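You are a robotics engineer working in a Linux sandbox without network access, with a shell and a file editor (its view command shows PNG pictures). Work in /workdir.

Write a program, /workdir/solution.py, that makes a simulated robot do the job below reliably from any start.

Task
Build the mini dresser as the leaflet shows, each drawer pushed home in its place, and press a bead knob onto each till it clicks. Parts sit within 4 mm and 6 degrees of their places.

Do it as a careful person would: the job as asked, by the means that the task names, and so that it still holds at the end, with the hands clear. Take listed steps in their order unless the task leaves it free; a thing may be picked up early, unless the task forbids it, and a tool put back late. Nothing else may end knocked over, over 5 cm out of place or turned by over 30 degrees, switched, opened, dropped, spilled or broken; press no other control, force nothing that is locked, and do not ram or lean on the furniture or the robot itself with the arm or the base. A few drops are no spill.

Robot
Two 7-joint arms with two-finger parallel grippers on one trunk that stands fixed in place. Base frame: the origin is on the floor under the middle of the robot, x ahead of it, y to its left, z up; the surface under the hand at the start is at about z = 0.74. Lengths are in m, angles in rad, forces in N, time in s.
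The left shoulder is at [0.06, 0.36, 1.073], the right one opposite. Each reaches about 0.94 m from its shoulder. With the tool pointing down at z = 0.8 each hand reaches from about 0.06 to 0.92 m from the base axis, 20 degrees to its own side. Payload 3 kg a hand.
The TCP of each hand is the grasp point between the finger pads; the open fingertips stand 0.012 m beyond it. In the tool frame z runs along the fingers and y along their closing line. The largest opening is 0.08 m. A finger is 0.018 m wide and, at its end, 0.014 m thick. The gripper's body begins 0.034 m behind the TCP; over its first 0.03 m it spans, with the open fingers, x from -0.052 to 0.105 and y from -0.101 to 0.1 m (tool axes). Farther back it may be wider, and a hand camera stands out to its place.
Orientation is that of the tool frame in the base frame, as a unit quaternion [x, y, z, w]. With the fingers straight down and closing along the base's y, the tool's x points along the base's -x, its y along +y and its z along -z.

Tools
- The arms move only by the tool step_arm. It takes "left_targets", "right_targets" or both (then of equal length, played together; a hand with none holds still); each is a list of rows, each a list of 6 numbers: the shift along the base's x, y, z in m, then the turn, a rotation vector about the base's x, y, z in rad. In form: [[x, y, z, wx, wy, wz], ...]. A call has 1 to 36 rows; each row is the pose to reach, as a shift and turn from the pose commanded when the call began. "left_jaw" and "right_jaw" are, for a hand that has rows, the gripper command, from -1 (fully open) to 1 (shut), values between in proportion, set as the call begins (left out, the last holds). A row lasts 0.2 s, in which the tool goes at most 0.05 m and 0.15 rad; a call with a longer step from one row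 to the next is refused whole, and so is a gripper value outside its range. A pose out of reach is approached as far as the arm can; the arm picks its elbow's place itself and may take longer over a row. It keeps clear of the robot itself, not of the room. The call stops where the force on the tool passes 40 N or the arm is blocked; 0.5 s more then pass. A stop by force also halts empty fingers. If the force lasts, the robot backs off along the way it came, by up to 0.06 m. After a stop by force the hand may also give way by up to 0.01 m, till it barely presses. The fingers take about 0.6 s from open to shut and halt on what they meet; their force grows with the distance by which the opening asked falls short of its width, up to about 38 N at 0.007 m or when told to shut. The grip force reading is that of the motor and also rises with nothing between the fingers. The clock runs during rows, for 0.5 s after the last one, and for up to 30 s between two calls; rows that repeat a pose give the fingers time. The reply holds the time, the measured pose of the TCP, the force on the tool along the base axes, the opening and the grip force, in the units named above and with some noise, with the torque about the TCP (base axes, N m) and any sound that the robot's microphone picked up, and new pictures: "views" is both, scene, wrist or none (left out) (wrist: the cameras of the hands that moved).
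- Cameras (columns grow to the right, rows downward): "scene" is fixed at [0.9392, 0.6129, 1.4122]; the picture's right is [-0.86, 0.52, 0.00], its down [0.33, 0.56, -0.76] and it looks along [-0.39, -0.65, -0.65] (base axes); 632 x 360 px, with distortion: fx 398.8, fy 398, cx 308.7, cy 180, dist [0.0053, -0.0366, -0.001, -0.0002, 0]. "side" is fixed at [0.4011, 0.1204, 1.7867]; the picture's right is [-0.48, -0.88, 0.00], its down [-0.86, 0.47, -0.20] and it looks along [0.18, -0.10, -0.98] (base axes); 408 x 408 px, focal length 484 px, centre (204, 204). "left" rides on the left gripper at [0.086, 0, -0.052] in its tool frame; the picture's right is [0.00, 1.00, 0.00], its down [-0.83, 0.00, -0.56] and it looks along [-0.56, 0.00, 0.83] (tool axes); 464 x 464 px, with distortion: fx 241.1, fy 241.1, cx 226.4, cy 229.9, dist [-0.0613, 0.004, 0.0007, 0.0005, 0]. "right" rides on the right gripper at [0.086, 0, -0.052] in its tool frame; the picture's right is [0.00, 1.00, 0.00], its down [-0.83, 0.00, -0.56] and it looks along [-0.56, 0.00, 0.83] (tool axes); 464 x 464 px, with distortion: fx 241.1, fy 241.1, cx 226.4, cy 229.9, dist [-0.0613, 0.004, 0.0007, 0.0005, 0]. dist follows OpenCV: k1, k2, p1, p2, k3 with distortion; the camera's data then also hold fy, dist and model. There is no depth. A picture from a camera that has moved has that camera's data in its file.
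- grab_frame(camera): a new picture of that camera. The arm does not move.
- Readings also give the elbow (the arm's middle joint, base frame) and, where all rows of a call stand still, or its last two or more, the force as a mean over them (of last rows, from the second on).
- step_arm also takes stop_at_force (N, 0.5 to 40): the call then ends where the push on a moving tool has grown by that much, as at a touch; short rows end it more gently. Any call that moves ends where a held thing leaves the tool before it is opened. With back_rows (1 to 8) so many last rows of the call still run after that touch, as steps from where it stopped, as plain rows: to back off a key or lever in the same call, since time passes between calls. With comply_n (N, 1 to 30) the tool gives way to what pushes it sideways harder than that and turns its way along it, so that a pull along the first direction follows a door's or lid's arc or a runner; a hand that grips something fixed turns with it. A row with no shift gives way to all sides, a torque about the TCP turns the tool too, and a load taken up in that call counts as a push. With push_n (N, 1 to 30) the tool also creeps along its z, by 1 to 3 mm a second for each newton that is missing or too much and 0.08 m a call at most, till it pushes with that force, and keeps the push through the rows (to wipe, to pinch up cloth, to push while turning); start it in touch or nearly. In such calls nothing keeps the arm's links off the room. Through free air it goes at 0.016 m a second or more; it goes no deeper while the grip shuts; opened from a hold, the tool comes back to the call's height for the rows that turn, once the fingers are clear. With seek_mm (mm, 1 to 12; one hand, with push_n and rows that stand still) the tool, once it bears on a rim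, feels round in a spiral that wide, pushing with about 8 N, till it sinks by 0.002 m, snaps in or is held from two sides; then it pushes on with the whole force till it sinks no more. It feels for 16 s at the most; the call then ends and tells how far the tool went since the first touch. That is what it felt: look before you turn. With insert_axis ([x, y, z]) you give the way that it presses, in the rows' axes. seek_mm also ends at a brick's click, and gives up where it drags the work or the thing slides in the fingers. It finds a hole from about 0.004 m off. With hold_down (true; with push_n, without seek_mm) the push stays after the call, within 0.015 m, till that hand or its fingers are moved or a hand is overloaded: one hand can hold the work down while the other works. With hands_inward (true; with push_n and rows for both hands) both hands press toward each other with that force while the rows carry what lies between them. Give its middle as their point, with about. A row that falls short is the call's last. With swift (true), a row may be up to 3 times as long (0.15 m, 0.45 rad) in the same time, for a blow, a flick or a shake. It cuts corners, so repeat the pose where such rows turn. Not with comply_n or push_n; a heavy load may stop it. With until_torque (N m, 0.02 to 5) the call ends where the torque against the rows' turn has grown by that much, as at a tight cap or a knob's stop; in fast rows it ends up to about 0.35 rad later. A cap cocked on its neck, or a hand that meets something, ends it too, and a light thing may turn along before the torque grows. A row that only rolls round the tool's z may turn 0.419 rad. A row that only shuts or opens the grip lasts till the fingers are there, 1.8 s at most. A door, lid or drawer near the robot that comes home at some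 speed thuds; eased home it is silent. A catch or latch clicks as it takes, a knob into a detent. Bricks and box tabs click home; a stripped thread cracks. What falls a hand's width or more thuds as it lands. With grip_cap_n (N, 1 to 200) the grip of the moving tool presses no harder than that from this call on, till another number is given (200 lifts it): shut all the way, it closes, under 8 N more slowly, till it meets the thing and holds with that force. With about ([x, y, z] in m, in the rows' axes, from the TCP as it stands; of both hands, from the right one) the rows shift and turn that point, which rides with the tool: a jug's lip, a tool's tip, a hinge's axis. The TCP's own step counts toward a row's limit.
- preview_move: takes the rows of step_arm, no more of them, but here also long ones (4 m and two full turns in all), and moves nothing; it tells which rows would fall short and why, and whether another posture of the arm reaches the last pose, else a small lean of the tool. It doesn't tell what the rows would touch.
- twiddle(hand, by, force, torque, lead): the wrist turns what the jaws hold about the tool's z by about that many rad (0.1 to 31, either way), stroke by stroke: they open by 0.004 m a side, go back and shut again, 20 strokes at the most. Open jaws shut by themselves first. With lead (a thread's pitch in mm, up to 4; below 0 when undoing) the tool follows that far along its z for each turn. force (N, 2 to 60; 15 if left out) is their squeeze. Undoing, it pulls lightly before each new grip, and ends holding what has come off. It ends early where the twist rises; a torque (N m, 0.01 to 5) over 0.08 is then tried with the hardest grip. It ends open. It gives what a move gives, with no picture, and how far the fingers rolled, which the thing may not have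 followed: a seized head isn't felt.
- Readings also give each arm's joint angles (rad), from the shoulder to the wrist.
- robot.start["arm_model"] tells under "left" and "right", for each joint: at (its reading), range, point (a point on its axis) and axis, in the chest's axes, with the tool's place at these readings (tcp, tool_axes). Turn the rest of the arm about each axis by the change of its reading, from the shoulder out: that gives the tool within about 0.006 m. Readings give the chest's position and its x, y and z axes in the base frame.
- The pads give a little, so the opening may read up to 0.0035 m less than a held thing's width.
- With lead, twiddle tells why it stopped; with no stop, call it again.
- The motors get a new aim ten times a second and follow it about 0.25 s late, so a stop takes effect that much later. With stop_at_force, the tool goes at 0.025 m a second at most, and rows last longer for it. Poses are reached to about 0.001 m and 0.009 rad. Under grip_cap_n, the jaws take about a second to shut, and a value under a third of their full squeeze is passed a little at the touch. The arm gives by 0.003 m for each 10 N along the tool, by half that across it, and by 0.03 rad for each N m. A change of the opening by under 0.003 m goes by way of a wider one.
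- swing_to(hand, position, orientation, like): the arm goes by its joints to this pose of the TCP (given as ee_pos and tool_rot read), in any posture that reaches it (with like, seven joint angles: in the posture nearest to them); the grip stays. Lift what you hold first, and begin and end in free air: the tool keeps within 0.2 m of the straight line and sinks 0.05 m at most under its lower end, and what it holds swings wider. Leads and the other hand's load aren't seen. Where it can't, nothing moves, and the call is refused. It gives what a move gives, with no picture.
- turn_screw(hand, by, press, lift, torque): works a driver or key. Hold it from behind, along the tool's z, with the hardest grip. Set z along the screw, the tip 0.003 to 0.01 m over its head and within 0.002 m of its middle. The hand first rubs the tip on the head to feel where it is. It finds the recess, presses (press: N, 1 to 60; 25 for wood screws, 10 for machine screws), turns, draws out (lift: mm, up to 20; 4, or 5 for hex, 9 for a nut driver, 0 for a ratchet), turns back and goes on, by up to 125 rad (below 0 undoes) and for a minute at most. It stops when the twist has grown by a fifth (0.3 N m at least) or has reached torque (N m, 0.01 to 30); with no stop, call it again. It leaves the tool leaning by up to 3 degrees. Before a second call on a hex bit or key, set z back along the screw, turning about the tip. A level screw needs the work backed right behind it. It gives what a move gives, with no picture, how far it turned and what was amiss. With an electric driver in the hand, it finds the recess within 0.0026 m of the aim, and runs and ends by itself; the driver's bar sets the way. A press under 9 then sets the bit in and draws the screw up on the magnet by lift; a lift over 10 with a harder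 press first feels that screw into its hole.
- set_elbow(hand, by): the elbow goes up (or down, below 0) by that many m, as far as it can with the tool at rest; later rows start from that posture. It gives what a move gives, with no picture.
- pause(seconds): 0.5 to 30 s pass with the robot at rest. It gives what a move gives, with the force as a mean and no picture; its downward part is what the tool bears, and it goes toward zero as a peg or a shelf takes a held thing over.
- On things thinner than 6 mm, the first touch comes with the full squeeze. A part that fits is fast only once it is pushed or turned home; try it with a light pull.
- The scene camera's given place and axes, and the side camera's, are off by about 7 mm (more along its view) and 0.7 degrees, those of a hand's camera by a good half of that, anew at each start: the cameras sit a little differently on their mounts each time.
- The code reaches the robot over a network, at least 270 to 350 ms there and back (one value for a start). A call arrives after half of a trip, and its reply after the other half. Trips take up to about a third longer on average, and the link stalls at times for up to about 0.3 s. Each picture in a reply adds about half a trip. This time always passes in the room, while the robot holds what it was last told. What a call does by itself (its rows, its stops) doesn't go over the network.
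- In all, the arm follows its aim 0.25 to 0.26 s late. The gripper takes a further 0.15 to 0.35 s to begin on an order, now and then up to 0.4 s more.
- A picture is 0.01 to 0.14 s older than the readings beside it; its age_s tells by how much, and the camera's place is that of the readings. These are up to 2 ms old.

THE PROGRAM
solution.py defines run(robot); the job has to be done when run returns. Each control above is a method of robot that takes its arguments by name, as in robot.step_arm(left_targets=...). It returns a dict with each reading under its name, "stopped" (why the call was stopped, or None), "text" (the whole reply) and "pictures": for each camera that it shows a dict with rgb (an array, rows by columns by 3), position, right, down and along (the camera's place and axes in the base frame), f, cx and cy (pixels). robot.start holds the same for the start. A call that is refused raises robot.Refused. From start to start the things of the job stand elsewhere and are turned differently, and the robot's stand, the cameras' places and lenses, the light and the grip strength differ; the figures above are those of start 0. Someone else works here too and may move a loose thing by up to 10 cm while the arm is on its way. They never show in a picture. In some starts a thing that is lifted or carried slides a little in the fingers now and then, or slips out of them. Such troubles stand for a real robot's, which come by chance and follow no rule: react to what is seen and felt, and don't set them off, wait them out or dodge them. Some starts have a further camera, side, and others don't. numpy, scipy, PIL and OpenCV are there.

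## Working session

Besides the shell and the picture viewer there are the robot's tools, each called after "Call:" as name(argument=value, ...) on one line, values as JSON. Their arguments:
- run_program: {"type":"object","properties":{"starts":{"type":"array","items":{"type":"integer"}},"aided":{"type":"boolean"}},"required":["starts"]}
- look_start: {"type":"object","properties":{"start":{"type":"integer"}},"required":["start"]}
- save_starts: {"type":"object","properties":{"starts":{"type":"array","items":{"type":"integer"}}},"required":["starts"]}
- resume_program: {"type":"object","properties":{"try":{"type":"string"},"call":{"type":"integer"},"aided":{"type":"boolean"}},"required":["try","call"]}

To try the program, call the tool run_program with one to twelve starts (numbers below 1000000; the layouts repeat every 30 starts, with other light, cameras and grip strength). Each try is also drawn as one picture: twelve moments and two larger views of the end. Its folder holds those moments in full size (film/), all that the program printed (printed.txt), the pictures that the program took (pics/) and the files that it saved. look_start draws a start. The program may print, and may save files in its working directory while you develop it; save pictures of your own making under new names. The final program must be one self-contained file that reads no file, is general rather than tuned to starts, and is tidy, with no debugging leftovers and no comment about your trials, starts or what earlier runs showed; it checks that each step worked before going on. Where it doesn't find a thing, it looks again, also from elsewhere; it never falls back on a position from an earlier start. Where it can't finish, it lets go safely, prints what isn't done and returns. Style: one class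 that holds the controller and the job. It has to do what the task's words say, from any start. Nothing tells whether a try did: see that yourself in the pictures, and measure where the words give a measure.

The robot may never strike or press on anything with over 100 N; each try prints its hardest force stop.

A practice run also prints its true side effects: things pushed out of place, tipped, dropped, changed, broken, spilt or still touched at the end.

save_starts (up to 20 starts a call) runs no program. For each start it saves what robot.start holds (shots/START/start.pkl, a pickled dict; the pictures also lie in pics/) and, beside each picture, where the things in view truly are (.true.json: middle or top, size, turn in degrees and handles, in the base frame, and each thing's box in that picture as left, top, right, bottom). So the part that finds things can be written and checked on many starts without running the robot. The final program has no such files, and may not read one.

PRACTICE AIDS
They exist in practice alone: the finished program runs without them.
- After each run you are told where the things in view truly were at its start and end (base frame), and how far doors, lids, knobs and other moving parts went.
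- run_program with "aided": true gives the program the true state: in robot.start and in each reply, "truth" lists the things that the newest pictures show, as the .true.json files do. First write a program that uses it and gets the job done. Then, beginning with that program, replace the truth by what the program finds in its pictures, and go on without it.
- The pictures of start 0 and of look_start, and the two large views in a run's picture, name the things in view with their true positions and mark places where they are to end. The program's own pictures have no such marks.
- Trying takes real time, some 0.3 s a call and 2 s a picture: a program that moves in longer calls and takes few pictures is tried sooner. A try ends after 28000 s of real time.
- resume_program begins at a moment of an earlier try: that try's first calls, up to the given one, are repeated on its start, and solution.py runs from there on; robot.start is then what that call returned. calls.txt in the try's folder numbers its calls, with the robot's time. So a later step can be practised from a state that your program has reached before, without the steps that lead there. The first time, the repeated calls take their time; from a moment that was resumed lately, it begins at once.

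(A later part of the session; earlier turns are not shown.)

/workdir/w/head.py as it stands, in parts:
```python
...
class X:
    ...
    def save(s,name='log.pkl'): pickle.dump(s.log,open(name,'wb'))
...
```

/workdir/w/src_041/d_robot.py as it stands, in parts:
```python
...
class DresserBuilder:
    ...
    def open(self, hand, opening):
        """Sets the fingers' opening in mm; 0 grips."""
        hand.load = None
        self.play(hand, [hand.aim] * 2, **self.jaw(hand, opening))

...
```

```bash
cd /workdir/w && cat src/c_fit.py; cat build.py
```

```text
# ---------------------------------------------------------------- finding and measuring

# Doubt about the pose of a flat part that may lie propped up on something.
PROPPED = (5, 5, 8, 6, 6, 4)


def refine(item, views, others, spread, reaches=(6, 3, 1.5, 1.5)):
    """Moves a thing onto its edges in the pictures; spread is its doubt in mm and degrees along its own axes.

    Returns the share of its visible edges that were found in place.
    """
    spread = spread * UNITS
    prior, guess, support = item.pose, np.zeros(6), 0.0
    for reach in reaches:
        found = [find_edges(view, item, others, reach) for view in views]

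        def misfit(change):
            pose = prior @ twist(change)
            return np.concatenate([((project(view, apply(pose, local)) - pixels) * normals).sum(1)
                                   for view, (local, pixels, normals, _) in zip(views, found)])

        guess = solve(misfit, spread, guess, max(0.35, reach / 5))
        item.pose = prior @ twist(guess)
        support = (np.abs(misfit(guess)) < 0.8).sum() / max(sum(edges[3] for edges in found), 12)
    return support


def paint_mask(view, paint):
    """True where a picture shows this paint."""
    if paint not in view.masks:
        a, b = view.chroma[..., 0], view.chroma[..., 1]
        light = np.clip(view.rgb.max(2), 0, 255).astype(np.uint8)
        if paint == 'white':
            mask = np.linalg.norm(view.chroma - CHROMA['white'], axis=2) < 0.14
        elif paint == 'brown':
            mask = (light < 0.57 * view.level) & (a > b + 0.02) & (a > 0.15) & (b > -0.08) & (a < 0.58)
        else:
            hues = np.array([np.arctan2(*CHROMA[name][::-1]) for name in PAINTS[2:8]])
            mask = np.cos(np.arctan2(b, a)[..., None] - hues).argmax(2) == PAINTS.index(paint) - 2
            mask &= np.hypot(a, b) > (0.53 if paint in ('yellow', 'orange') else 0.35)
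            if paint == 'yellow':
                mask &= light > 0.55 * cv2.dilate(light, np.ones((7, 7)))
        view.masks[paint] = mask
    return view.masks[paint]


def overlap(item, view, others):
    """How well a thing accounts for its paint in the picture, from 0 to 1."""
    corners = project(view, apply(item.pose, item.corners))
    low, high = corners.min(0), corners.max(0)
    margin = 0.1 * (high - low).max()
    low, high = np.maximum(low - margin, 0).astype(int), np.minimum(high + margin, view.size).astype(int)
    if (high - low < 5).any():
        return 0.0
    step = int(np.sqrt((high - low).prod() / 1500)) + 1
    pixels = np.mgrid[low[0]:high[0]:step, low[1]:high[1]:step].reshape(2, -1).T
    hit = cast([item] + others + view.blind, view.camera[:3, 3], sight(view, pixels))
    due = (hit.index == 0) & (hit.paint == PAINTS.index(item.paint))
    seen = paint_mask(view, item.paint)[pixels[:, 1], pixels[:, 0]] & (hit.index <= 0)
    return (due & seen).sum() / max((due | seen).sum(), 30)


def halves(view, pixels, floor):
    """Splits a patch in which two things may touch."""
    flat = on_level(view, pixels, floor)[:, :2]
    flat -= flat.mean(0)
    first = flat @ np.linalg.eigh(flat.T @ flat)[1][:, 1] > 0
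    for _ in range(8):
        one, other = flat[first].mean(0), flat[~first].mean(0)
        first = (flat - (one + other) / 2) @ (one - other) > 0
    return [pixels[first], pixels[~first]]


def patches(view, paint, others, floor):
    """Pixels of each patch of a paint that the other things, where they stand above the floor, do not account for."""
    labels = cv2.connectedComponents(paint_mask(view, paint).astype(np.uint8), connectivity=4)[1]
    for label in 1 + np.flatnonzero(np.bincount(labels.ravel())[1:] > 25):
        whole = np.argwhere(labels == label)[:, ::-1]
        for pixels in [whole] + (halves(view, whole, floor) if paint == 'yellow' else []):
            origin, rays = view.camera[:3, 3], sight(view, pixels[::len(pixels) // 100 + 1])
            hit = cast(others + view.blind, origin, rays)
            on_yellow = (hit.paint == PAINTS.index('yellow')) & (paint == 'white')
            if ((origin[2] + hit.depth * rays[:, 2] < floor) | on_yellow).mean() > 0.4:
                yield pixels


def standing_guesses(item, view, pixels, floor):
    """Poses of a panel on edge whose top edge bounds a patch."""
    foot = view.camera[:2, 3]
    flat = (on_level(view, pixels, floor + 2 * item.rest * MM)[:, :2] - foot).astype(np.float32)
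    hull = cv2.approxPolyDP(cv2.convexHull(flat), 4 * MM, True)[:, 0]
    a, b = max(zip(hull, np.roll(hull, -1, 0)), key=lambda side: np.linalg.det(side))
    along = unit(b - a)
    middle = foot + (a + b) / 2 + 3 * MM * along[::-1] * [1, -1]
    if abs(np.linalg.norm(b - a) / np.ptp(item.corners[:, 0]) - 1) > 0.25:
        return []
    along *= np.sign(along @ item.seat[:2, 0])
    return [at(*middle / MM, floor / MM + item.rest, np.arctan2(along[1], along[0]) / DEG)]


def lying_guesses(item, view, pixels, floor):
    """Poses of a thing at rest, one for each turn, whose outline is centred on a patch."""
    def middle(points):
        hull = cv2.moments(cv2.convexHull(points.astype(np.float32)))
        return on_level(view, np.array([hull['m10'], hull['m01']]) / (hull['m00'] + 1e-9), level)[0], hull['m00']

    level = floor + item.rest * MM
    centre, area = middle(pixels)
    guesses = []
    for yaw in range(-180, 180, 10):
        pose = moved(at(yaw=yaw), centre)
        drawn, due = middle(project(view, apply(pose, item.corners)))
        if 0.45 < area / (due + 1) < 1.5:
            guesses.append(moved(pose, centre - drawn))
    return guesses


def propped_guesses(item, view, pixels):
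    """Poses of a flat rectangular part, at any slope, whose corners lie on those of a patch."""
    rays = sight(view, cv2.convexHull(pixels)) @ view.camera[:3, :3]
    hull = cv2.approxPolyDP((rays[:, :2] / rays[:, 2:]).astype(np.float32), 0.005, True)[:, 0]
    if len(hull) < 4:
        return []
    starts = np.c_[hull, np.ones(len(hull))]
    ends = np.roll(starts, -1, 0)
    sides = np.cross(starts, ends)[np.sort(np.linalg.norm(ends - starts, axis=1).argsort()[-4:])]
    corners = np.cross(sides, np.roll(sides, 1, 0))
    face = item.corners.max(0) * [(1, 1, 0), (1, -1, 0), (-1, -1, 0), (-1, 1, 0)]
    guesses = []
    for turn in 0, 1:
        flat = np.roll(corners[:, :2] / (corners[:, 2:] + 1e-12), turn, 0).copy()
        _, turns, shifts, _ = cv2.solvePnPGeneric(face, flat, np.eye(3), None, flags=cv2.SOLVEPNP_IPPE)
        guesses += [view.camera @ twist(np.r_[shift, turn].ravel()) for turn, shift in zip(turns, shifts)]
    return [pose for pose in guesses if pose[2, 2] > 0.4]


def spot(item, view, others, floor, allowed=lambda position: True):
    """Searches a whole picture for a thing at rest. Returns a score from 0 to 1 and the best pose."""
    probe, found = copy(item), [(0.0, None)]
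    standing, fallen_shelf = item.paint == 'purple', item.paint == 'white' and item.handled

    def rated(pose):
        probe.pose = pose
        return overlap(probe, view, others)

    for pixels in patches(view, item.paint, others, floor):
        guesses = (standing_guesses if standing else lying_guesses)(item, view, pixels, floor)
        if guesses and allowed(guesses[0][:3, 3]):
            guess = max(guesses, key=rated)
            for yaw in [0] if standing else range(0, 360, 45 if item.paint == 'brown' else 180):
                if rated(guess @ at(yaw=yaw)) > 0.3:
                    support = refine(probe, [view], others, (8, 8, 1, 0, 0, 15), (10, 5, 2.5, 1.5))
                    if item.name == 'top' or fallen_shelf:
                        support = refine(probe, [view], others, PROPPED, (8, 5, 2.5, 1.5, 1.5))
                    found.append((support * rated(probe.pose), probe.pose))
        for guess in propped_guesses(item, view, pixels) if fallen_shelf else ():
            if allowed(guess[:3, 3]) and 0 < guess[2, 3] - floor < 0.07 and rated(guess) > 0.7:
                score = refine(probe, [view], others, PROPPED, (8, 5, 2.5, 1.5, 1.5)) * rated(probe.pose)
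                if score > 0.72:
                    found.append((score - 0.05, probe.pose))
    return max(found, key=lambda pair: pair[0])


def calibrate(views, plinth):
    """Fits the camera's error on its mount together with the plinth's place. Returns the error and the support."""
    spread = np.r_[(4, 4, 7, 0.8, 0.8, 0.8) * UNITS, (20, 20, 0, 0, 0, 5) * UNITS]
    prior, guess = plinth.pose, np.zeros(12)
    for reach in 16, 8, 4, 2, 1.5:
        found = [find_edges(view, plinth, [], reach) for view in views]

        def misfit(change):
            mount, pose = twist(change[:6]), prior @ twist(change[6:])
            return np.concatenate([((project(view, apply(pose, local), view.given @ mount) - pixels) * normals).sum(1)
                                   for view, (local, pixels, normals, _) in zip(views, found)])

        guess = solve(misfit, spread, guess, max(0.3, reach / 5))
        plinth.pose = prior @ twist(guess[6:])
        for view in views:
            view.camera = view.given @ twist(guess[:6])
    return twist(guess[:6]), (np.abs(misfit(guess)) < 0.8).sum() / max(sum(edges[3] for edges in found), 12)


def shade(view, pose, points):
    """Mean brightness at points given in mm in a thing's frame."""
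    pixels = project(view, apply(pose, np.array(points) * MM)).astype(np.float32)
    return cv2.remap(view.rgb, pixels[None], None, cv2.INTER_LINEAR, borderMode=cv2.BORDER_REPLICATE).mean()
import sys,re
src=''.join(open('/workdir/w/src/%s.py'%f).read() for f in('a_geo','b_kit','c_fit','d_robot'))
def rep(a,b):
    global src
    assert src.count(a)==1,a; src=src.replace(a,b)
if 'final' in sys.argv:
    src='\n'.join(l for l in src.split('\n') if not l.endswith('#DBG')); src=re.sub(r'\n{4,}','\n\n\n',src)
else: src+=open('/workdir/w/rec.py').read()
if 'carcass' in sys.argv: rep('''        self.stand_by()\n        with suppress''','''        return\n        with suppress''')
if 'hard' in sys.argv:
    rep('''            self.creep(self.bearing(hand, peg @ at(8, dy, dz)), force)\n''','''            self.deaf = 'blue' in part.name\n            self.creep(self.bearing(hand, peg @ at(8, dy, dz)), force)\n''')
    rep('''        if 'snap' in self.text or''','''        if getattr(self, 'deaf', 0): pass\n        elif 'snap' in self.text or''')
    rep('''        self.back_off(21)\n        part.pose = self.seat(part)\n''','''        self.back_off(21)\n        self.clicked |= self.deaf; self.deaf = False\n        part.pose = self.seat(part)\n''')
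if 'swing' in sys.argv:
    rep("            self.gauge(hand, views, (14, 15))\n","            if not hasattr(part, 'swung'):\n                part.swung = part.loose = True; raise RuntimeError('test swing')\n            self.gauge(hand, views, (14, 15))\n")
    rep("        ground = max(", "        first = hand.opening > 8 and not hasattr(hand.load, 'laid'); hand.load.laid = 1\n        if first and 'right' in hand.load.name: lean = (0, -25, 0)\n        ground = max(")
    if 'edge' in sys.argv:
        rep("        self.move(hand, raised(hand.aim, 50))\n", "        if first and 'right' in hand.load.name: ground = self.plinth.pose @ at(-172, 20, -18); lean = (0, -50, 0)\n        self.move(hand, raised(hand.aim, 50))\n")
    rep(", (self.fit_top, 'top'):",":")
if 'flip' in sys.argv:
    rep("        self.find_carcass()\n",'''        self.find_carcass()
        h = self.left
        for spot_, part in zip(((-150, 0, 45, 0, 5), (-110, 335, 45, 0, 0)), self.parts('panel')):
            self.rise(h); g = self.plinth.pose @ tool(-100, 150, 300, 0, 45)
            self.read(self.robot.swing_to(hand='left', position=g[:3, 3].tolist(), orientation=Rotation.from_matrix(g[:3, :3]).as_quat().tolist(), like=[0.5,0.38,0.43,2.19,2.44,-0.56,-1.66])); h.aim = h.pose
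            print(h.joints)
            self.move(h, self.plinth.pose @ tool(*spot_[:2], 140, 0, 25), self.plinth.pose @ tool(*spot_)); print(h.joints)
            self.add(self.stand_panel, part)
        part = self.kit['left shelf']
        self.pick(h, part, lambda _: [(tool(0, 0, 4, y), 54, 66) for y in (0, 180) if (part.pose @ tool(0, 0, 4, y))[0, 0] < 0], 15)
        self.travel(h, self.plinth.pose @ tool(-150, -20, 70, 0, 0)); self.move(h, self.plinth.pose @ tool(-150, -20, 70, 0, 0, 0))
        return
''')
if 'sink' in sys.argv:
    rep("        ahead = unit(gap(hand.aim, goal)[:3] * (1, 1, 0))\n", '''        ahead = unit(gap(hand.aim, goal)[:3] * (1, 1, 0))
        part = hand.load
        if not hasattr(part, 'sink'):
            rng = np.random.default_rng(int(abs(hand.pose[0, 3]) * 1e7))
            part.sink = {'back': rng.uniform(0, 150), 'right': rng.uniform(88, 125), 'middle': rng.choice([rng.uniform(88, 125), 166]), 'left': rng.choice([rng.uniform(88, 125), 166, 213])}[part.name.split()[0]], rng.uniform(0, 5)
        y0, y1 = (offset(self.plinth.pose, p @ hand.hold)[1] for p in (hand.aim, goal))
        if part.sink and y1 < part.sink[0]:
            self.feel(hand, stepped(hand.aim, gap(hand.aim, goal) * np.clip((part.sink[0] - y0) / (y1 - y0), 0.05, 0.95)), 3, 5)
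            self.mark('inject', part.name, part.sink)
            self.open(hand, 6); self.move(hand, raised(hand.aim, part.sink[1])); self.open(hand, 0); hand.load, part.sink = part, None
''')
    rep(", (self.slide_shelf, 'shelf'), (self.fit_top, 'top'):", ",:")
for a in sys.argv[1:]:
    if a.startswith('{'): src+=open('/workdir/w/faults.py').read()%a
compile(src,'solution.py','exec'); open('/workdir/solution.py','w').write(src); print(src.count('\n'),'lines')
```

Call:
run_program(starts=[270,271,272,273,274,275,276,277,278,279,280,281])

```text
start 270: the program ran to its end; ended at 1168 s after 750 calls; force stops 0; side effects: none; picture: runs/042_start270/film.png
truly, at the start (base frame, m): side panel middle [0.71, 0.232, 0.805], turned 0.0 degrees; middle panel middle [0.71, 0.185, 0.805], turned 0.0 degrees; side panel middle [0.71, 0.138, 0.805], turned -180.0 degrees; wide panel middle [0.62, 0.185, 0.805], turned -90.0 degrees; card shelf middle [0.7, 0.33, 0.759], turned -90.0 degrees; card shelf middle [0.575, 0.33, 0.759], turned -90.0 degrees; dresser top middle [0.51, -0.033, 0.761], turned -176.0 degrees; card drawer middle [0.568, -0.25, 0.769], turned -90.0 degrees; card drawer middle [0.693, -0.16, 0.769], turned -90.0 degrees; card drawer middle [0.568, -0.16, 0.769], turned -90.0 degrees; card drawer middle [0.693, -0.25, 0.769], turned -90.0 degrees; bead knob middle [0.711, -0.34, 0.756], turned -90.0 degrees; bead knob middle [0.651, -0.34, 0.756], turned -90.0 degrees; bead knob middle [0.591, -0.34, 0.756], turned -90.0 degrees; bead knob middle [0.531, -0.34, 0.756], turned -90.0 degrees; mini dresser leaflet middle [0.902, 0.056, 0.873], turned -94.0 degrees
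truly, at the end (base frame, m): side panel middle [0.681, 0.053, 0.809], turned 0.0 degrees; middle panel middle [0.681, -0.005, 0.809], turned 0.0 degrees; side panel middle [0.681, -0.063, 0.809], turned 180.0 degrees; wide panel middle [0.728, -0.004, 0.809], turned -90.0 degrees; card shelf middle [0.682, 0.026, 0.812], turned -89.0 degrees; card shelf middle [0.682, -0.035, 0.812], turned -91.0 degrees; dresser top middle [0.686, -0.005, 0.872], turned -90.0 degrees; card drawer middle [0.679, 0.025, 0.787], turned -90.0 degrees; card drawer middle [0.679, -0.035, 0.787], turned -90.0 degrees; card drawer middle [0.68, 0.025, 0.836], turned -90.0 degrees; card drawer middle [0.68, -0.035, 0.836], turned -90.0 degrees; bead knob middle [0.633, -0.035, 0.836], turned -90.0 degrees; bead knob middle [0.632, -0.035, 0.787], turned -90.0 degrees; bead knob middle [0.633, 0.025, 0.836], turned -90.0 degrees; bead knob middle [0.632, 0.025, 0.787], turned -90.0 degrees; mini dresser board middle [0.615, -0.005, 0.75], turned -90.0 degrees
The dresser is built.

start 271: the program ran to its end; ended at 1148 s after 710 calls; force stops 0; side effects: none; picture: runs/042_start271/film.png
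truly, at the start (base frame, m): side panel middle [0.61, 0.282, 0.805], turned 0.0 degrees; middle panel middle [0.61, 0.235, 0.805], turned 0.0 degrees; side panel middle [0.61, 0.188, 0.805], turned -180.0 degrees; wide panel middle [0.52, 0.235, 0.805], turned -90.0 degrees; card shelf middle [0.6, 0.38, 0.759], turned -90.0 degrees; card shelf middle [0.475, 0.38, 0.759], turned -90.0 degrees; dresser top middle [0.409, 0.188, 0.761], turned -91.0 degrees; card drawer middle [0.468, -0.2, 0.769], turned -90.0 degrees; card drawer middle [0.593, -0.11, 0.769], turned -90.0 degrees; card drawer middle [0.468, -0.11, 0.769], turned -90.0 degrees; card drawer middle [0.593, -0.2, 0.769], turned -90.0 degrees; bead knob middle [0.612, -0.29, 0.756], turned -90.0 degrees; bead knob middle [0.552, -0.29, 0.756], turned -90.0 degrees; bead knob middle [0.492, -0.29, 0.756], turned -90.0 degrees; bead knob middle [0.432, -0.29, 0.756], turned -90.0 degrees; mini dresser leaflet middle [0.81, 0.109, 0.873], turned -83.0 degrees
truly, at the end (base frame, m): side panel middle [0.581, 0.103, 0.809], turned 0.0 degrees; middle panel middle [0.581, 0.046, 0.809], turned 0.0 degrees; side panel middle [0.581, -0.013, 0.809], turned -180.0 degrees; wide panel middle [0.628, 0.046, 0.809], turned -90.0 degrees; card shelf middle [0.583, 0.076, 0.812], turned -90.0 degrees; card shelf middle [0.584, 0.015, 0.813], turned 90.0 degrees; dresser top middle [0.587, 0.045, 0.872], turned -90.0 degrees; card drawer middle [0.579, 0.076, 0.787], turned -90.0 degrees; card drawer middle [0.579, 0.015, 0.787], turned -90.0 degrees; card drawer middle [0.58, 0.076, 0.836], turned -90.0 degrees; card drawer middle [0.581, 0.015, 0.836], turned -90.0 degrees; bead knob middle [0.533, 0.076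, 0.836], turned -90.0 degrees; bead knob middle [0.532, 0.015, 0.787], turned -90.0 degrees; bead knob middle [0.534, 0.015, 0.836], turned -90.0 degrees; bead knob middle [0.532, 0.076, 0.787], turned -90.0 degrees; mini dresser board middle [0.515, 0.045, 0.75], turned -90.0 degrees
The dresser is built.

start 272: the program ran to its end; ended at 1244 s after 784 calls; force stops 0; side effects: none; picture: runs/042_start272/film.png
truly, at the start (base frame, m): side panel middle [0.56, 0.282, 0.805], turned 0.0 degrees; middle panel middle [0.56, 0.235, 0.805], turned 0.0 degrees; side panel middle [0.56, 0.188, 0.805], turned -180.0 degrees; wide panel middle [0.47, 0.235, 0.805], turned -90.0 degrees; card shelf middle [0.55, 0.38, 0.759], turned -90.0 degrees; card shelf middle [0.425, 0.38, 0.759], turned -90.0 degrees; dresser top middle [0.338, 0.125, 0.761], turned 87.0 degrees; card drawer middle [0.418, -0.2, 0.769], turned -90.0 degrees; card drawer middle [0.543, -0.11, 0.769], turned -90.0 degrees; card drawer middle [0.418, -0.11, 0.769], turned -90.0 degrees; card drawer middle [0.543, -0.2, 0.769], turned -90.0 degrees; bead knob middle [0.562, -0.29, 0.756], turned -90.0 degrees; bead knob middle [0.502, -0.29, 0.756], turned -90.0 degrees; bead knob middle [0.442, -0.29, 0.756], turned -90.0 degrees; bead knob middle [0.382, -0.29, 0.756], turned -90.0 degrees; mini dresser leaflet middle [0.743, 0.083, 0.873], turned -87.0 degrees
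truly, at the end (base frame, m): side panel middle [0.531, 0.104, 0.809], turned 0.0 degrees; middle panel middle [0.531, 0.046, 0.809], turned 0.0 degrees; side panel middle [0.531, -0.013, 0.809], turned -180.0 degrees; wide panel middle [0.578, 0.045, 0.809], turned -90.0 degrees; card shelf middle [0.532, 0.077, 0.812], turned -90.0 degrees; card shelf middle [0.533, 0.016, 0.813], turned -90.0 degrees; dresser top middle [0.537, 0.046, 0.872], turned -90.0 degrees; card drawer middle [0.529, 0.076, 0.787], turned -90.0 degrees; card drawer middle [0.529, 0.015, 0.787], turned -90.0 degrees; card drawer middle [0.529, 0.076, 0.836], turned -90.0 degrees; card drawer middle [0.53, 0.015, 0.836], turned -90.0 degrees; bead knob middle [0.483, 0.076, 0.836], turned -90.0 degrees; bead knob middle [0.482, 0.016, 0.787], turned -90.0 degrees; bead knob middle [0.484, 0.015, 0.836], turned -90.0 degrees; bead knob middle [0.482, 0.076, 0.787], turned -90.0 degrees; mini dresser board middle [0.465, 0.045, 0.75], turned -90.0 degrees
right shelf: the right shelf slipped out of the fingers
right shelf: the right shelf had to be laid down for a better grip
The dresser is built.

start 273: the program ran to its end; ended at 1093 s after 716 calls; force stops 0; side effects: none; picture: runs/042_start273/film.png
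truly, at the start (base frame, m): side panel middle [0.76, 0.282, 0.805], turned 0.0 degrees; middle panel middle [0.76, 0.235, 0.805], turned 0.0 degrees; side panel middle [0.76, 0.188, 0.805], turned -180.0 degrees; wide panel middle [0.67, 0.235, 0.805], turned -90.0 degrees; card shelf middle [0.75, 0.38, 0.759], turned -90.0 degrees; card shelf middle [0.625, 0.38, 0.759], turned -90.0 degrees; dresser top middle [0.572, 0.071, 0.761], turned -27.0 degrees; card drawer middle [0.618, -0.2, 0.769], turned -90.0 degrees; card drawer middle [0.743, -0.11, 0.769], turned -90.0 degrees; card drawer middle [0.618, -0.11, 0.769], turned -90.0 degrees; card drawer middle [0.743, -0.2, 0.769], turned -90.0 degrees; bead knob middle [0.762, -0.29, 0.756], turned -90.0 degrees; bead knob middle [0.702, -0.29, 0.756], turned -90.0 degrees; bead knob middle [0.642, -0.29, 0.756], turned -90.0 degrees; bead knob middle [0.582, -0.29, 0.756], turned -90.0 degrees; mini dresser board middle [0.665, 0.045, 0.75], turned -90.0 degrees
truly, at the end (base frame, m): side panel middle [0.731, 0.103, 0.809], turned 0.0 degrees; middle panel middle [0.731, 0.046, 0.809], turned 0.0 degrees; side panel middle [0.731, -0.013, 0.809], turned -180.0 degrees; wide panel middle [0.778, 0.046, 0.809], turned -90.0 degrees; card shelf middle [0.733, 0.076, 0.812], turned -90.0 degrees; card shelf middle [0.733, 0.016, 0.812], turned -90.0 degrees; dresser top middle [0.737, 0.046, 0.872], turned -90.0 degrees; card drawer middle [0.729, 0.076, 0.787], turned -90.0 degrees; card drawer middle [0.729, 0.016, 0.787], turned -90.0 degrees; card drawer middle [0.73, 0.077, 0.836], turned -90.0 degrees; card drawer middle [0.731, 0.016, 0.836], turned -90.0 degrees; bead knob middle [0.683, 0.077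, 0.836], turned -90.0 degrees; bead knob middle [0.682, 0.075, 0.787], turned -90.0 degrees; bead knob middle [0.684, 0.016, 0.836], turned -90.0 degrees; bead knob middle [0.682, 0.016, 0.787], turned -90.0 degrees; mini dresser board middle [0.665, 0.045, 0.75], turned -90.0 degrees
The dresser is built.

start 274: the program ran to its end; ended at 1187 s after 711 calls; force stops 0; side effects: none; picture: runs/042_start274/film.png
truly, at the start (base frame, m): side panel middle [0.61, 0.332, 0.805], turned 0.0 degrees; middle panel middle [0.61, 0.285, 0.805], turned 0.0 degrees; side panel middle [0.61, 0.238, 0.805], turned -180.0 degrees; wide panel middle [0.52, 0.285, 0.805], turned -90.0 degrees; card shelf middle [0.6, 0.43, 0.759], turned -90.0 degrees; card shelf middle [0.475, 0.43, 0.759], turned -90.0 degrees; dresser top middle [0.415, 0.075, 0.761], turned -162.0 degrees; card drawer middle [0.468, -0.15, 0.769], turned -90.0 degrees; card drawer middle [0.593, -0.06, 0.769], turned -90.0 degrees; card drawer middle [0.468, -0.06, 0.769], turned -90.0 degrees; card drawer middle [0.593, -0.15, 0.769], turned -90.0 degrees; bead knob middle [0.612, -0.24, 0.756], turned -90.0 degrees; bead knob middle [0.552, -0.24, 0.756], turned -90.0 degrees; bead knob middle [0.492, -0.24, 0.756], turned -90.0 degrees; bead knob middle [0.432, -0.24, 0.756], turned -90.0 degrees; mini dresser leaflet middle [0.806, 0.149, 0.873], turned -95.0 degrees
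truly, at the end (base frame, m): side panel middle [0.581, 0.154, 0.809], turned 0.0 degrees; middle panel middle [0.581, 0.095, 0.809], turned 0.0 degrees; side panel middle [0.581, 0.038, 0.809], turned 180.0 degrees; wide panel middle [0.628, 0.095, 0.809], turned -90.0 degrees; card shelf middle [0.582, 0.126, 0.812], turned -89.0 degrees; card shelf middle [0.583, 0.065, 0.812], turned 90.0 degrees; dresser top middle [0.587, 0.096, 0.872], turned -90.0 degrees; card drawer middle [0.579, 0.126, 0.787], turned -90.0 degrees; card drawer middle [0.579, 0.065, 0.787], turned -90.0 degrees; card drawer middle [0.58, 0.126, 0.836], turned -90.0 degrees; card drawer middle [0.58, 0.065, 0.836], turned -90.0 degrees; bead knob middle [0.534, 0.065, 0.836], turned -90.0 degrees; bead knob middle [0.533, 0.126, 0.836], turned -90.0 degrees; bead knob middle [0.532, 0.065, 0.787], turned -90.0 degrees; bead knob middle [0.532, 0.126, 0.787], turned -90.0 degrees; mini dresser board middle [0.515, 0.095, 0.75], turned -90.0 degrees
The dresser is built.

start 275: the program ran to its end; ended at 1128 s after 707 calls; force stops 0; side effects: none; picture: runs/042_start275/film.png
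truly, at the start (base frame, m): side panel middle [0.56, 0.332, 0.805], turned 0.0 degrees; middle panel middle [0.56, 0.285, 0.805], turned 0.0 degrees; side panel middle [0.56, 0.238, 0.805], turned -180.0 degrees; wide panel middle [0.47, 0.285, 0.805], turned -90.0 degrees; card shelf middle [0.55, 0.43, 0.759], turned -90.0 degrees; card shelf middle [0.425, 0.43, 0.759], turned -90.0 degrees; dresser top middle [0.385, 0.259, 0.761], turned 87.0 degrees; card drawer middle [0.418, -0.15, 0.769], turned -90.0 degrees; card drawer middle [0.543, -0.06, 0.769], turned -90.0 degrees; card drawer middle [0.418, -0.06, 0.769], turned -90.0 degrees; card drawer middle [0.543, -0.15, 0.769], turned -90.0 degrees; bead knob middle [0.562, -0.24, 0.756], turned -90.0 degrees; bead knob middle [0.502, -0.24, 0.756], turned -90.0 degrees; bead knob middle [0.442, -0.24, 0.756], turned -90.0 degrees; bead knob middle [0.382, -0.24, 0.756], turned -90.0 degrees; grooved plinth middle [0.535, 0.095, 0.757], turned -90.0 degrees
truly, at the end (base frame, m): side panel middle [0.531, 0.153, 0.809], turned 0.0 degrees; middle panel middle [0.531, 0.095, 0.809], turned 0.0 degrees; side panel middle [0.531, 0.037, 0.809], turned -180.0 degrees; wide panel middle [0.578, 0.096, 0.809], turned -90.0 degrees; card shelf middle [0.533, 0.126, 0.812], turned -90.0 degrees; card shelf middle [0.533, 0.065, 0.812], turned 90.0 degrees; dresser top middle [0.537, 0.095, 0.872], turned -90.0 degrees; card drawer middle [0.529, 0.126, 0.787], turned -91.0 degrees; card drawer middle [0.529, 0.065, 0.787], turned -90.0 degrees; card drawer middle [0.53, 0.125, 0.836], turned -91.0 degrees; card drawer middle [0.53, 0.065, 0.836], turned -90.0 degrees; bead knob middle [0.484, 0.065,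 0.836], turned -90.0 degrees; bead knob middle [0.482, 0.066, 0.787], turned -90.0 degrees; bead knob middle [0.483, 0.126, 0.836], turned -91.0 degrees; bead knob middle [0.482, 0.126, 0.787], turned -91.0 degrees; mini dresser board middle [0.465, 0.095, 0.75], turned -90.0 degrees
The dresser is built.

start 276: the program ran to its end; ended at 1095 s after 715 calls; force stops 0; side effects: none; picture: runs/042_start276/film.png
truly, at the start (base frame, m): side panel middle [0.66, 0.332, 0.805], turned 0.0 degrees; middle panel middle [0.66, 0.285, 0.805], turned 0.0 degrees; side panel middle [0.66, 0.238, 0.805], turned -180.0 degrees; wide panel middle [0.57, 0.285, 0.805], turned -90.0 degrees; card shelf middle [0.65, 0.43, 0.759], turned -90.0 degrees; card shelf middle [0.525, 0.43, 0.759], turned -90.0 degrees; dresser top middle [0.424, 0.262, 0.761], turned 91.0 degrees; card drawer middle [0.518, -0.15, 0.769], turned -90.0 degrees; card drawer middle [0.643, -0.06, 0.769], turned -90.0 degrees; card drawer middle [0.518, -0.06, 0.769], turned -90.0 degrees; card drawer middle [0.643, -0.15, 0.769], turned -90.0 degrees; bead knob middle [0.661, -0.24, 0.756], turned -90.0 degrees; bead knob middle [0.601, -0.24, 0.756], turned -90.0 degrees; bead knob middle [0.541, -0.24, 0.756], turned -90.0 degrees; bead knob middle [0.481, -0.24, 0.756], turned -90.0 degrees; mini dresser board middle [0.565, 0.095, 0.75], turned -90.0 degrees
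truly, at the end (base frame, m): side panel middle [0.631, 0.153, 0.809], turned 0.0 degrees; middle panel middle [0.631, 0.095, 0.809], turned 0.0 degrees; side panel middle [0.631, 0.037, 0.809], turned -180.0 degrees; wide panel middle [0.678, 0.095, 0.809], turned -90.0 degrees; card shelf middle [0.633, 0.126, 0.812], turned -90.0 degrees; card shelf middle [0.634, 0.065, 0.813], turned -90.0 degrees; dresser top middle [0.637, 0.095, 0.872], turned -90.0 degrees; card drawer middle [0.629, 0.126, 0.787], turned -90.0 degrees; card drawer middle [0.629, 0.065, 0.787], turned -90.0 degrees; card drawer middle [0.63, 0.126, 0.836], turned -90.0 degrees; card drawer middle [0.631, 0.065, 0.836], turned -90.0 degrees; bead knob middle [0.584, 0.065, 0.836], turned -90.0 degrees; bead knob middle [0.583, 0.065, 0.787], turned -90.0 degrees; bead knob middle [0.583, 0.126, 0.836], turned -90.0 degrees; bead knob middle [0.583, 0.126, 0.787], turned -90.0 degrees; mini dresser board middle [0.565, 0.095, 0.75], turned -90.0 degrees
The dresser is built.

start 277: the program ran to its end; ended at 1153 s after 725 calls; force stops 0; side effects: none; picture: runs/042_start277/film.png
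truly, at the start (base frame, m): side panel middle [0.56, 0.332, 0.805], turned 0.0 degrees; middle panel middle [0.56, 0.285, 0.805], turned 0.0 degrees; side panel middle [0.56, 0.238, 0.805], turned -180.0 degrees; wide panel middle [0.47, 0.285, 0.805], turned -90.0 degrees; card shelf middle [0.55, 0.43, 0.759], turned -90.0 degrees; card shelf middle [0.425, 0.43, 0.759], turned -90.0 degrees; dresser top middle [0.372, 0.295, 0.761], turned 75.0 degrees; card drawer middle [0.418, -0.15, 0.769], turned -90.0 degrees; card drawer middle [0.543, -0.06, 0.769], turned -90.0 degrees; card drawer middle [0.418, -0.06, 0.769], turned -90.0 degrees; card drawer middle [0.543, -0.15, 0.769], turned -90.0 degrees; bead knob middle [0.562, -0.24, 0.756], turned -90.0 degrees; bead knob middle [0.502, -0.24, 0.756], turned -90.0 degrees; bead knob middle [0.442, -0.24, 0.756], turned -90.0 degrees; bead knob middle [0.382, -0.24, 0.756], turned -90.0 degrees; mini dresser leaflet middle [0.739, 0.159, 0.873], turned -89.0 degrees
truly, at the end (base frame, m): side panel middle [0.531, 0.154, 0.809], turned 0.0 degrees; middle panel middle [0.531, 0.096, 0.809], turned 0.0 degrees; side panel middle [0.531, 0.038, 0.809], turned 180.0 degrees; wide panel middle [0.578, 0.096, 0.809], turned -90.0 degrees; card shelf middle [0.533, 0.126, 0.812], turned -90.0 degrees; card shelf middle [0.533, 0.066, 0.812], turned 90.0 degrees; dresser top middle [0.536, 0.097, 0.872], turned -90.0 degrees; card drawer middle [0.529, 0.125, 0.787], turned -90.0 degrees; card drawer middle [0.529, 0.065, 0.787], turned -90.0 degrees; card drawer middle [0.53, 0.126, 0.836], turned -90.0 degrees; card drawer middle [0.53, 0.066, 0.836], turned -90.0 degrees; bead knob middle [0.483, 0.066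, 0.836], turned -90.0 degrees; bead knob middle [0.483, 0.126, 0.836], turned -90.0 degrees; bead knob middle [0.482, 0.065, 0.787], turned -90.0 degrees; bead knob middle [0.482, 0.125, 0.787], turned -90.0 degrees; grooved plinth middle [0.536, 0.095, 0.757], turned -90.0 degrees
The dresser is built.

start 278: the program ran to its end; ended at 1229 s after 739 calls; force stops 0; side effects: none; picture: runs/042_start278/film.png
truly, at the start (base frame, m): side panel middle [0.76, 0.332, 0.805], turned 0.0 degrees; middle panel middle [0.76, 0.285, 0.805], turned 0.0 degrees; side panel middle [0.76, 0.238, 0.805], turned -180.0 degrees; wide panel middle [0.67, 0.285, 0.805], turned -90.0 degrees; card shelf middle [0.75, 0.43, 0.759], turned -90.0 degrees; card shelf middle [0.625, 0.43, 0.759], turned -90.0 degrees; dresser top middle [0.584, 0.188, 0.761], turned -87.0 degrees; card drawer middle [0.618, -0.15, 0.769], turned -90.0 degrees; card drawer middle [0.743, -0.06, 0.769], turned -90.0 degrees; card drawer middle [0.618, -0.06, 0.769], turned -90.0 degrees; card drawer middle [0.743, -0.15, 0.769], turned -90.0 degrees; bead knob middle [0.762, -0.24, 0.756], turned -90.0 degrees; bead knob middle [0.702, -0.24, 0.756], turned -90.0 degrees; bead knob middle [0.642, -0.24, 0.756], turned -90.0 degrees; bead knob middle [0.582, -0.24, 0.756], turned -90.0 degrees; mini dresser board middle [0.665, 0.095, 0.75], turned -90.0 degrees
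truly, at the end (base frame, m): side panel middle [0.731, 0.153, 0.809], turned 0.0 degrees; middle panel middle [0.731, 0.095, 0.809], turned 0.0 degrees; side panel middle [0.731, 0.038, 0.809], turned -180.0 degrees; wide panel middle [0.778, 0.095, 0.809], turned -90.0 degrees; card shelf middle [0.733, 0.125, 0.812], turned -89.0 degrees; card shelf middle [0.734, 0.065, 0.812], turned -90.0 degrees; dresser top middle [0.737, 0.095, 0.872], turned -90.0 degrees; card drawer middle [0.729, 0.126, 0.787], turned -90.0 degrees; card drawer middle [0.729, 0.065, 0.787], turned -90.0 degrees; card drawer middle [0.73, 0.126, 0.836], turned -90.0 degrees; card drawer middle [0.73, 0.066, 0.836], turned -90.0 degrees; bead knob middle [0.683, 0.126, 0.836], turned -90.0 degrees; bead knob middle [0.684, 0.066, 0.836], turned -90.0 degrees; bead knob middle [0.682, 0.065, 0.787], turned -90.0 degrees; bead knob middle [0.682, 0.126, 0.787], turned -90.0 degrees; mini dresser board middle [0.665, 0.095, 0.75], turned -90.0 degrees
blue drawer: the blue drawer is not seen in the fingers
The dresser is built.

start 279: the program ran to its end; ended at 1187 s after 746 calls; force stops 0; side effects: none; picture: runs/042_start279/film.png
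truly, at the start (base frame, m): side panel middle [0.61, 0.232, 0.805], turned 0.0 degrees; middle panel middle [0.61, 0.185, 0.805], turned 0.0 degrees; side panel middle [0.61, 0.138, 0.805], turned -180.0 degrees; wide panel middle [0.52, 0.185, 0.805], turned -90.0 degrees; card shelf middle [0.6, 0.33, 0.759], turned -90.0 degrees; card shelf middle [0.475, 0.33, 0.759], turned -90.0 degrees; dresser top middle [0.434, 0.053, 0.761], turned -96.0 degrees; card drawer middle [0.468, -0.25, 0.769], turned -90.0 degrees; card drawer middle [0.593, -0.16, 0.769], turned -90.0 degrees; card drawer middle [0.468, -0.16, 0.769], turned -90.0 degrees; card drawer middle [0.593, -0.25, 0.769], turned -90.0 degrees; bead knob middle [0.612, -0.34, 0.756], turned -90.0 degrees; bead knob middle [0.552, -0.34, 0.756], turned -90.0 degrees; bead knob middle [0.492, -0.34, 0.756], turned -90.0 degrees; bead knob middle [0.432, -0.34, 0.756], turned -90.0 degrees; mini dresser board middle [0.515, -0.005, 0.75], turned -90.0 degrees
truly, at the end (base frame, m): side panel middle [0.581, 0.054, 0.809], turned 0.0 degrees; middle panel middle [0.581, -0.004, 0.809], turned 0.0 degrees; side panel middle [0.581, -0.062, 0.809], turned -180.0 degrees; wide panel middle [0.628, -0.004, 0.809], turned -90.0 degrees; card shelf middle [0.582, 0.027, 0.812], turned -90.0 degrees; card shelf middle [0.584, -0.034, 0.812], turned 90.0 degrees; dresser top middle [0.587, -0.004, 0.872], turned -90.0 degrees; card drawer middle [0.579, 0.027, 0.787], turned -89.0 degrees; card drawer middle [0.579, -0.035, 0.787], turned -90.0 degrees; card drawer middle [0.579, 0.027, 0.836], turned -90.0 degrees; card drawer middle [0.581, -0.034, 0.836], turned -90.0 degrees; bead knob middle [0.534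, -0.034, 0.836], turned -90.0 degrees; bead knob middle [0.532, -0.035, 0.787], turned -90.0 degrees; bead knob middle [0.532, 0.027, 0.836], turned -90.0 degrees; bead knob middle [0.532, 0.026, 0.787], turned -89.0 degrees; mini dresser board middle [0.515, -0.005, 0.75], turned -90.0 degrees
top: the top slipped out of the fingers
The dresser is built.

start 280: the program ran to its end; ended at 1162 s after 710 calls; force stops 0; side effects: none; picture: runs/042_start280/film.png
truly, at the start (base frame, m): side panel middle [0.61, 0.332, 0.805], turned 0.0 degrees; middle panel middle [0.61, 0.285, 0.805], turned 0.0 degrees; side panel middle [0.61, 0.238, 0.805], turned -180.0 degrees; wide panel middle [0.52, 0.285, 0.805], turned -90.0 degrees; card shelf middle [0.6, 0.43, 0.759], turned -90.0 degrees; card shelf middle [0.475, 0.43, 0.759], turned -90.0 degrees; dresser top middle [0.425, 0.092, 0.761], turned -20.0 degrees; card drawer middle [0.468, -0.15, 0.769], turned -90.0 degrees; card drawer middle [0.593, -0.06, 0.769], turned -90.0 degrees; card drawer middle [0.468, -0.06, 0.769], turned -90.0 degrees; card drawer middle [0.593, -0.15, 0.769], turned -90.0 degrees; bead knob middle [0.611, -0.24, 0.756], turned -90.0 degrees; bead knob middle [0.551, -0.24, 0.756], turned -90.0 degrees; bead knob middle [0.491, -0.24, 0.756], turned -90.0 degrees; bead knob middle [0.431, -0.24, 0.756], turned -90.0 degrees; grooved plinth middle [0.585, 0.095, 0.757], turned -90.0 degrees
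truly, at the end (base frame, m): side panel middle [0.581, 0.154, 0.809], turned 0.0 degrees; middle panel middle [0.581, 0.096, 0.809], turned 0.0 degrees; side panel middle [0.581, 0.038, 0.809], turned -180.0 degrees; wide panel middle [0.628, 0.096, 0.809], turned -90.0 degrees; card shelf middle [0.583, 0.127, 0.812], turned -90.0 degrees; card shelf middle [0.583, 0.065, 0.812], turned 90.0 degrees; dresser top middle [0.587, 0.096, 0.872], turned -90.0 degrees; card drawer middle [0.579, 0.126, 0.787], turned -90.0 degrees; card drawer middle [0.579, 0.066, 0.787], turned -90.0 degrees; card drawer middle [0.579, 0.126, 0.836], turned -90.0 degrees; card drawer middle [0.58, 0.065, 0.836], turned -90.0 degrees; bead knob middle [0.534, 0.065, 0.836], turned -90.0 degrees; bead knob middle [0.532, 0.126, 0.787], turned -90.0 degrees; bead knob middle [0.532, 0.065, 0.787], turned -90.0 degrees; bead knob middle [0.533, 0.126, 0.836], turned -90.0 degrees; mini dresser board middle [0.515, 0.095, 0.75], turned -90.0 degrees
The dresser is built.

start 281: the program ran to its end; ended at 1245 s after 766 calls; force stops 0; side effects: none; picture: runs/042_start281/film.png
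truly, at the start (base frame, m): side panel middle [0.76, 0.332, 0.805], turned 0.0 degrees; middle panel middle [0.76, 0.285, 0.805], turned 0.0 degrees; side panel middle [0.76, 0.238, 0.805], turned -180.0 degrees; wide panel middle [0.67, 0.285, 0.805], turned -90.0 degrees; card shelf middle [0.75, 0.43, 0.759], turned -90.0 degrees; card shelf middle [0.625, 0.43, 0.759], turned -90.0 degrees; dresser top middle [0.545, 0.229, 0.761], turned 78.0 degrees; card drawer middle [0.618, -0.15, 0.769], turned -90.0 degrees; card drawer middle [0.743, -0.06, 0.769], turned -90.0 degrees; card drawer middle [0.618, -0.06, 0.769], turned -90.0 degrees; card drawer middle [0.743, -0.15, 0.769], turned -90.0 degrees; bead knob middle [0.762, -0.24, 0.756], turned -90.0 degrees; bead knob middle [0.702, -0.24, 0.756], turned -90.0 degrees; bead knob middle [0.642, -0.24, 0.756], turned -90.0 degrees; bead knob middle [0.582, -0.24, 0.756], turned -90.0 degrees; mini dresser board middle [0.665, 0.095, 0.75], turned -90.0 degrees
truly, at the end (base frame, m): side panel middle [0.731, 0.153, 0.809], turned 0.0 degrees; middle panel middle [0.731, 0.096, 0.809], turned 0.0 degrees; side panel middle [0.731, 0.037, 0.809], turned -180.0 degrees; wide panel middle [0.778, 0.095, 0.809], turned -90.0 degrees; card shelf middle [0.733, 0.126, 0.812], turned -90.0 degrees; card shelf middle [0.734, 0.066, 0.812], turned -90.0 degrees; dresser top middle [0.737, 0.095, 0.872], turned -90.0 degrees; card drawer middle [0.729, 0.125, 0.787], turned -90.0 degrees; card drawer middle [0.729, 0.066, 0.787], turned -90.0 degrees; card drawer middle [0.731, 0.126, 0.836], turned -90.0 degrees; card drawer middle [0.731, 0.066, 0.836], turned -90.0 degrees; bead knob middle [0.684, 0.126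, 0.836], turned -90.0 degrees; bead knob middle [0.682, 0.066, 0.787], turned -90.0 degrees; bead knob middle [0.684, 0.066, 0.836], turned -90.0 degrees; bead knob middle [0.682, 0.125, 0.787], turned -90.0 degrees; mini dresser board middle [0.665, 0.095, 0.75], turned -90.0 degrees
right shelf: the right shelf slipped out of the fingers
pink drawer: the pink drawer has slid in the fingers
The dresser is built.
```

View /workdir/runs/042_start281/film.png

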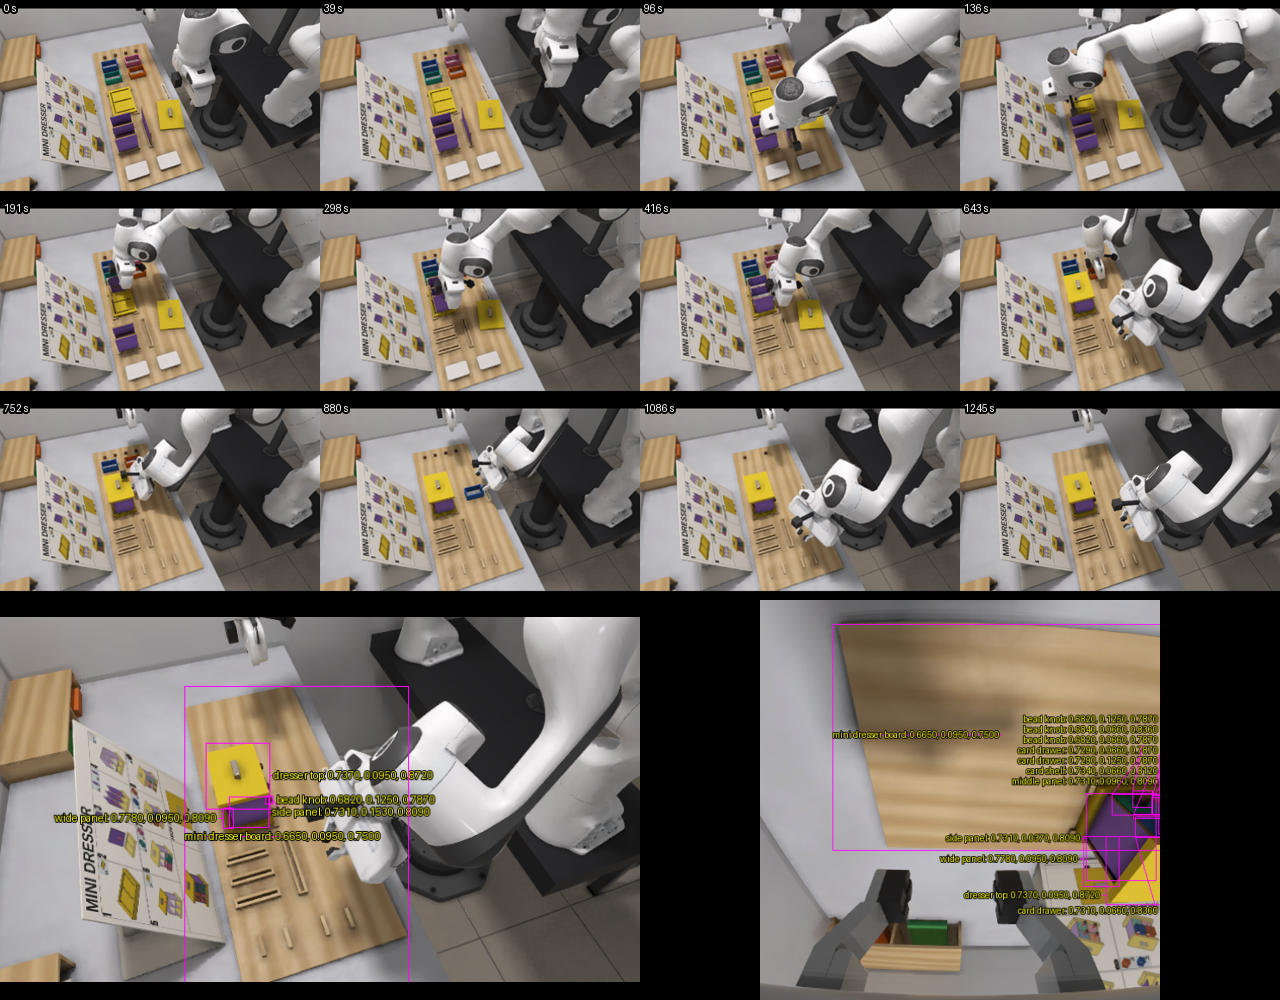

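```bash
cd /workdir && cp solution.py w/sol_final_042.py && ls; ls shots | head -50; ls runs/042_start281 runs/042_start281/film; ls runs/042_start281/pics | head -12; ls w
```

```text
pics
runs
shots
solution.py
start0
w
0
1
10
1000
1001
1002
1003
1004
1005
1006
1007
1008
1009
1010
1011
1012
1013
1014
1015
1016
1017
1018
1019
1020
1021
1022
1023
1024
1025
1026
1027
1028
1029
1030
1031
1032
1033
1034
1035
1036
1037
1038
1039
1040
1041
1042
1043
1044
1045
1046
runs/042_start281:
calls.txt
film
film.png
pics
printed.txt
solution.py

runs/042_start281/film:
00_0s.png
01_39s.png
02_96s.png
03_136s.png
04_191s.png
05_298s.png
06_416s.png
07_643s.png
08_752s.png
09_880s.png
10_1086s.png
11_1245s.png
000_left.json
000_left.png
000_right.json
000_right.png
000_scene.json
000_scene.png
000_side.json
000_side.png
002_left.json
002_left.png
004_right.json
004_right.png
a.png
aimv.py
arm.py
b.png
build.py
c.png
cal.py
casts.npy
col.py
cor0.pkl
cors.pkl
data1.py
e40.py
e41.py
e42.py
ed.py
err.pkl
f1.txt
f2.txt
f_0.txt
f_1.txt
f_16.txt
f_2.txt
f_24.txt
f_3.txt
f_8.txt
fast.py
faults.py
gauges.pkl
geo.py
head.py
ik.py
k1.py
k2.py
lg.py
lv.py
m0.png
m1.png
m1.py
m2.png
m2.py
mc.py
mock.py
mont.py
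o.png
one.py
proto.py
proto1.py
proto2.py
proto3.py
proto4.py
q.py
rec.py
sol_020.py
sol_final_040.py
sol_final_042.py
src
src_013
src_016
src_017
src_018
src_020
src_023
src_025
src_026
src_027
src_028
src_036
src_040
src_041
t1.py
t10.py
t11.py
t12.py
t13.py
t14.py
t15.py
t16.py
t17.py
t18.py
t2.py
t20.py
t21.pkl
t21.py
t22.py
t23.py
t24.py
t25.py
t26.py
t27.py
t28.py
t29.py
t3.py
t30.py
t31.py
t32.py
t33.py
t34.py
t35.py
t36.py
t37.py
t38.py
t39.py
t4.py
t40.py
t5.py
t6.py
t7.py
t8.py
t9.py
up.py
vt.py
vt_add.py
```

```bash
cd /workdir && python - <<'E'
import glob
from PIL import Image, ImageDraw
W=Image.new('RGB',(4*400,3*400))
for i,s in enumerate(range(270,282)):
    f=sorted(glob.glob(f'runs/042_start{s}/pics/*_left.png'))[-1]
    im=Image.open(f).convert('RGB').rotate(180).resize((400,400),Image.LANCZOS)
    ImageDraw.Draw(im).text((4,4),str(s)+' '+f.split('/')[-1],fill=(255,0,0))
    W.paste(im,(i%4*400,i//4*400))
W.save('w/ends042.png')
E
```

```text
(no output)
```

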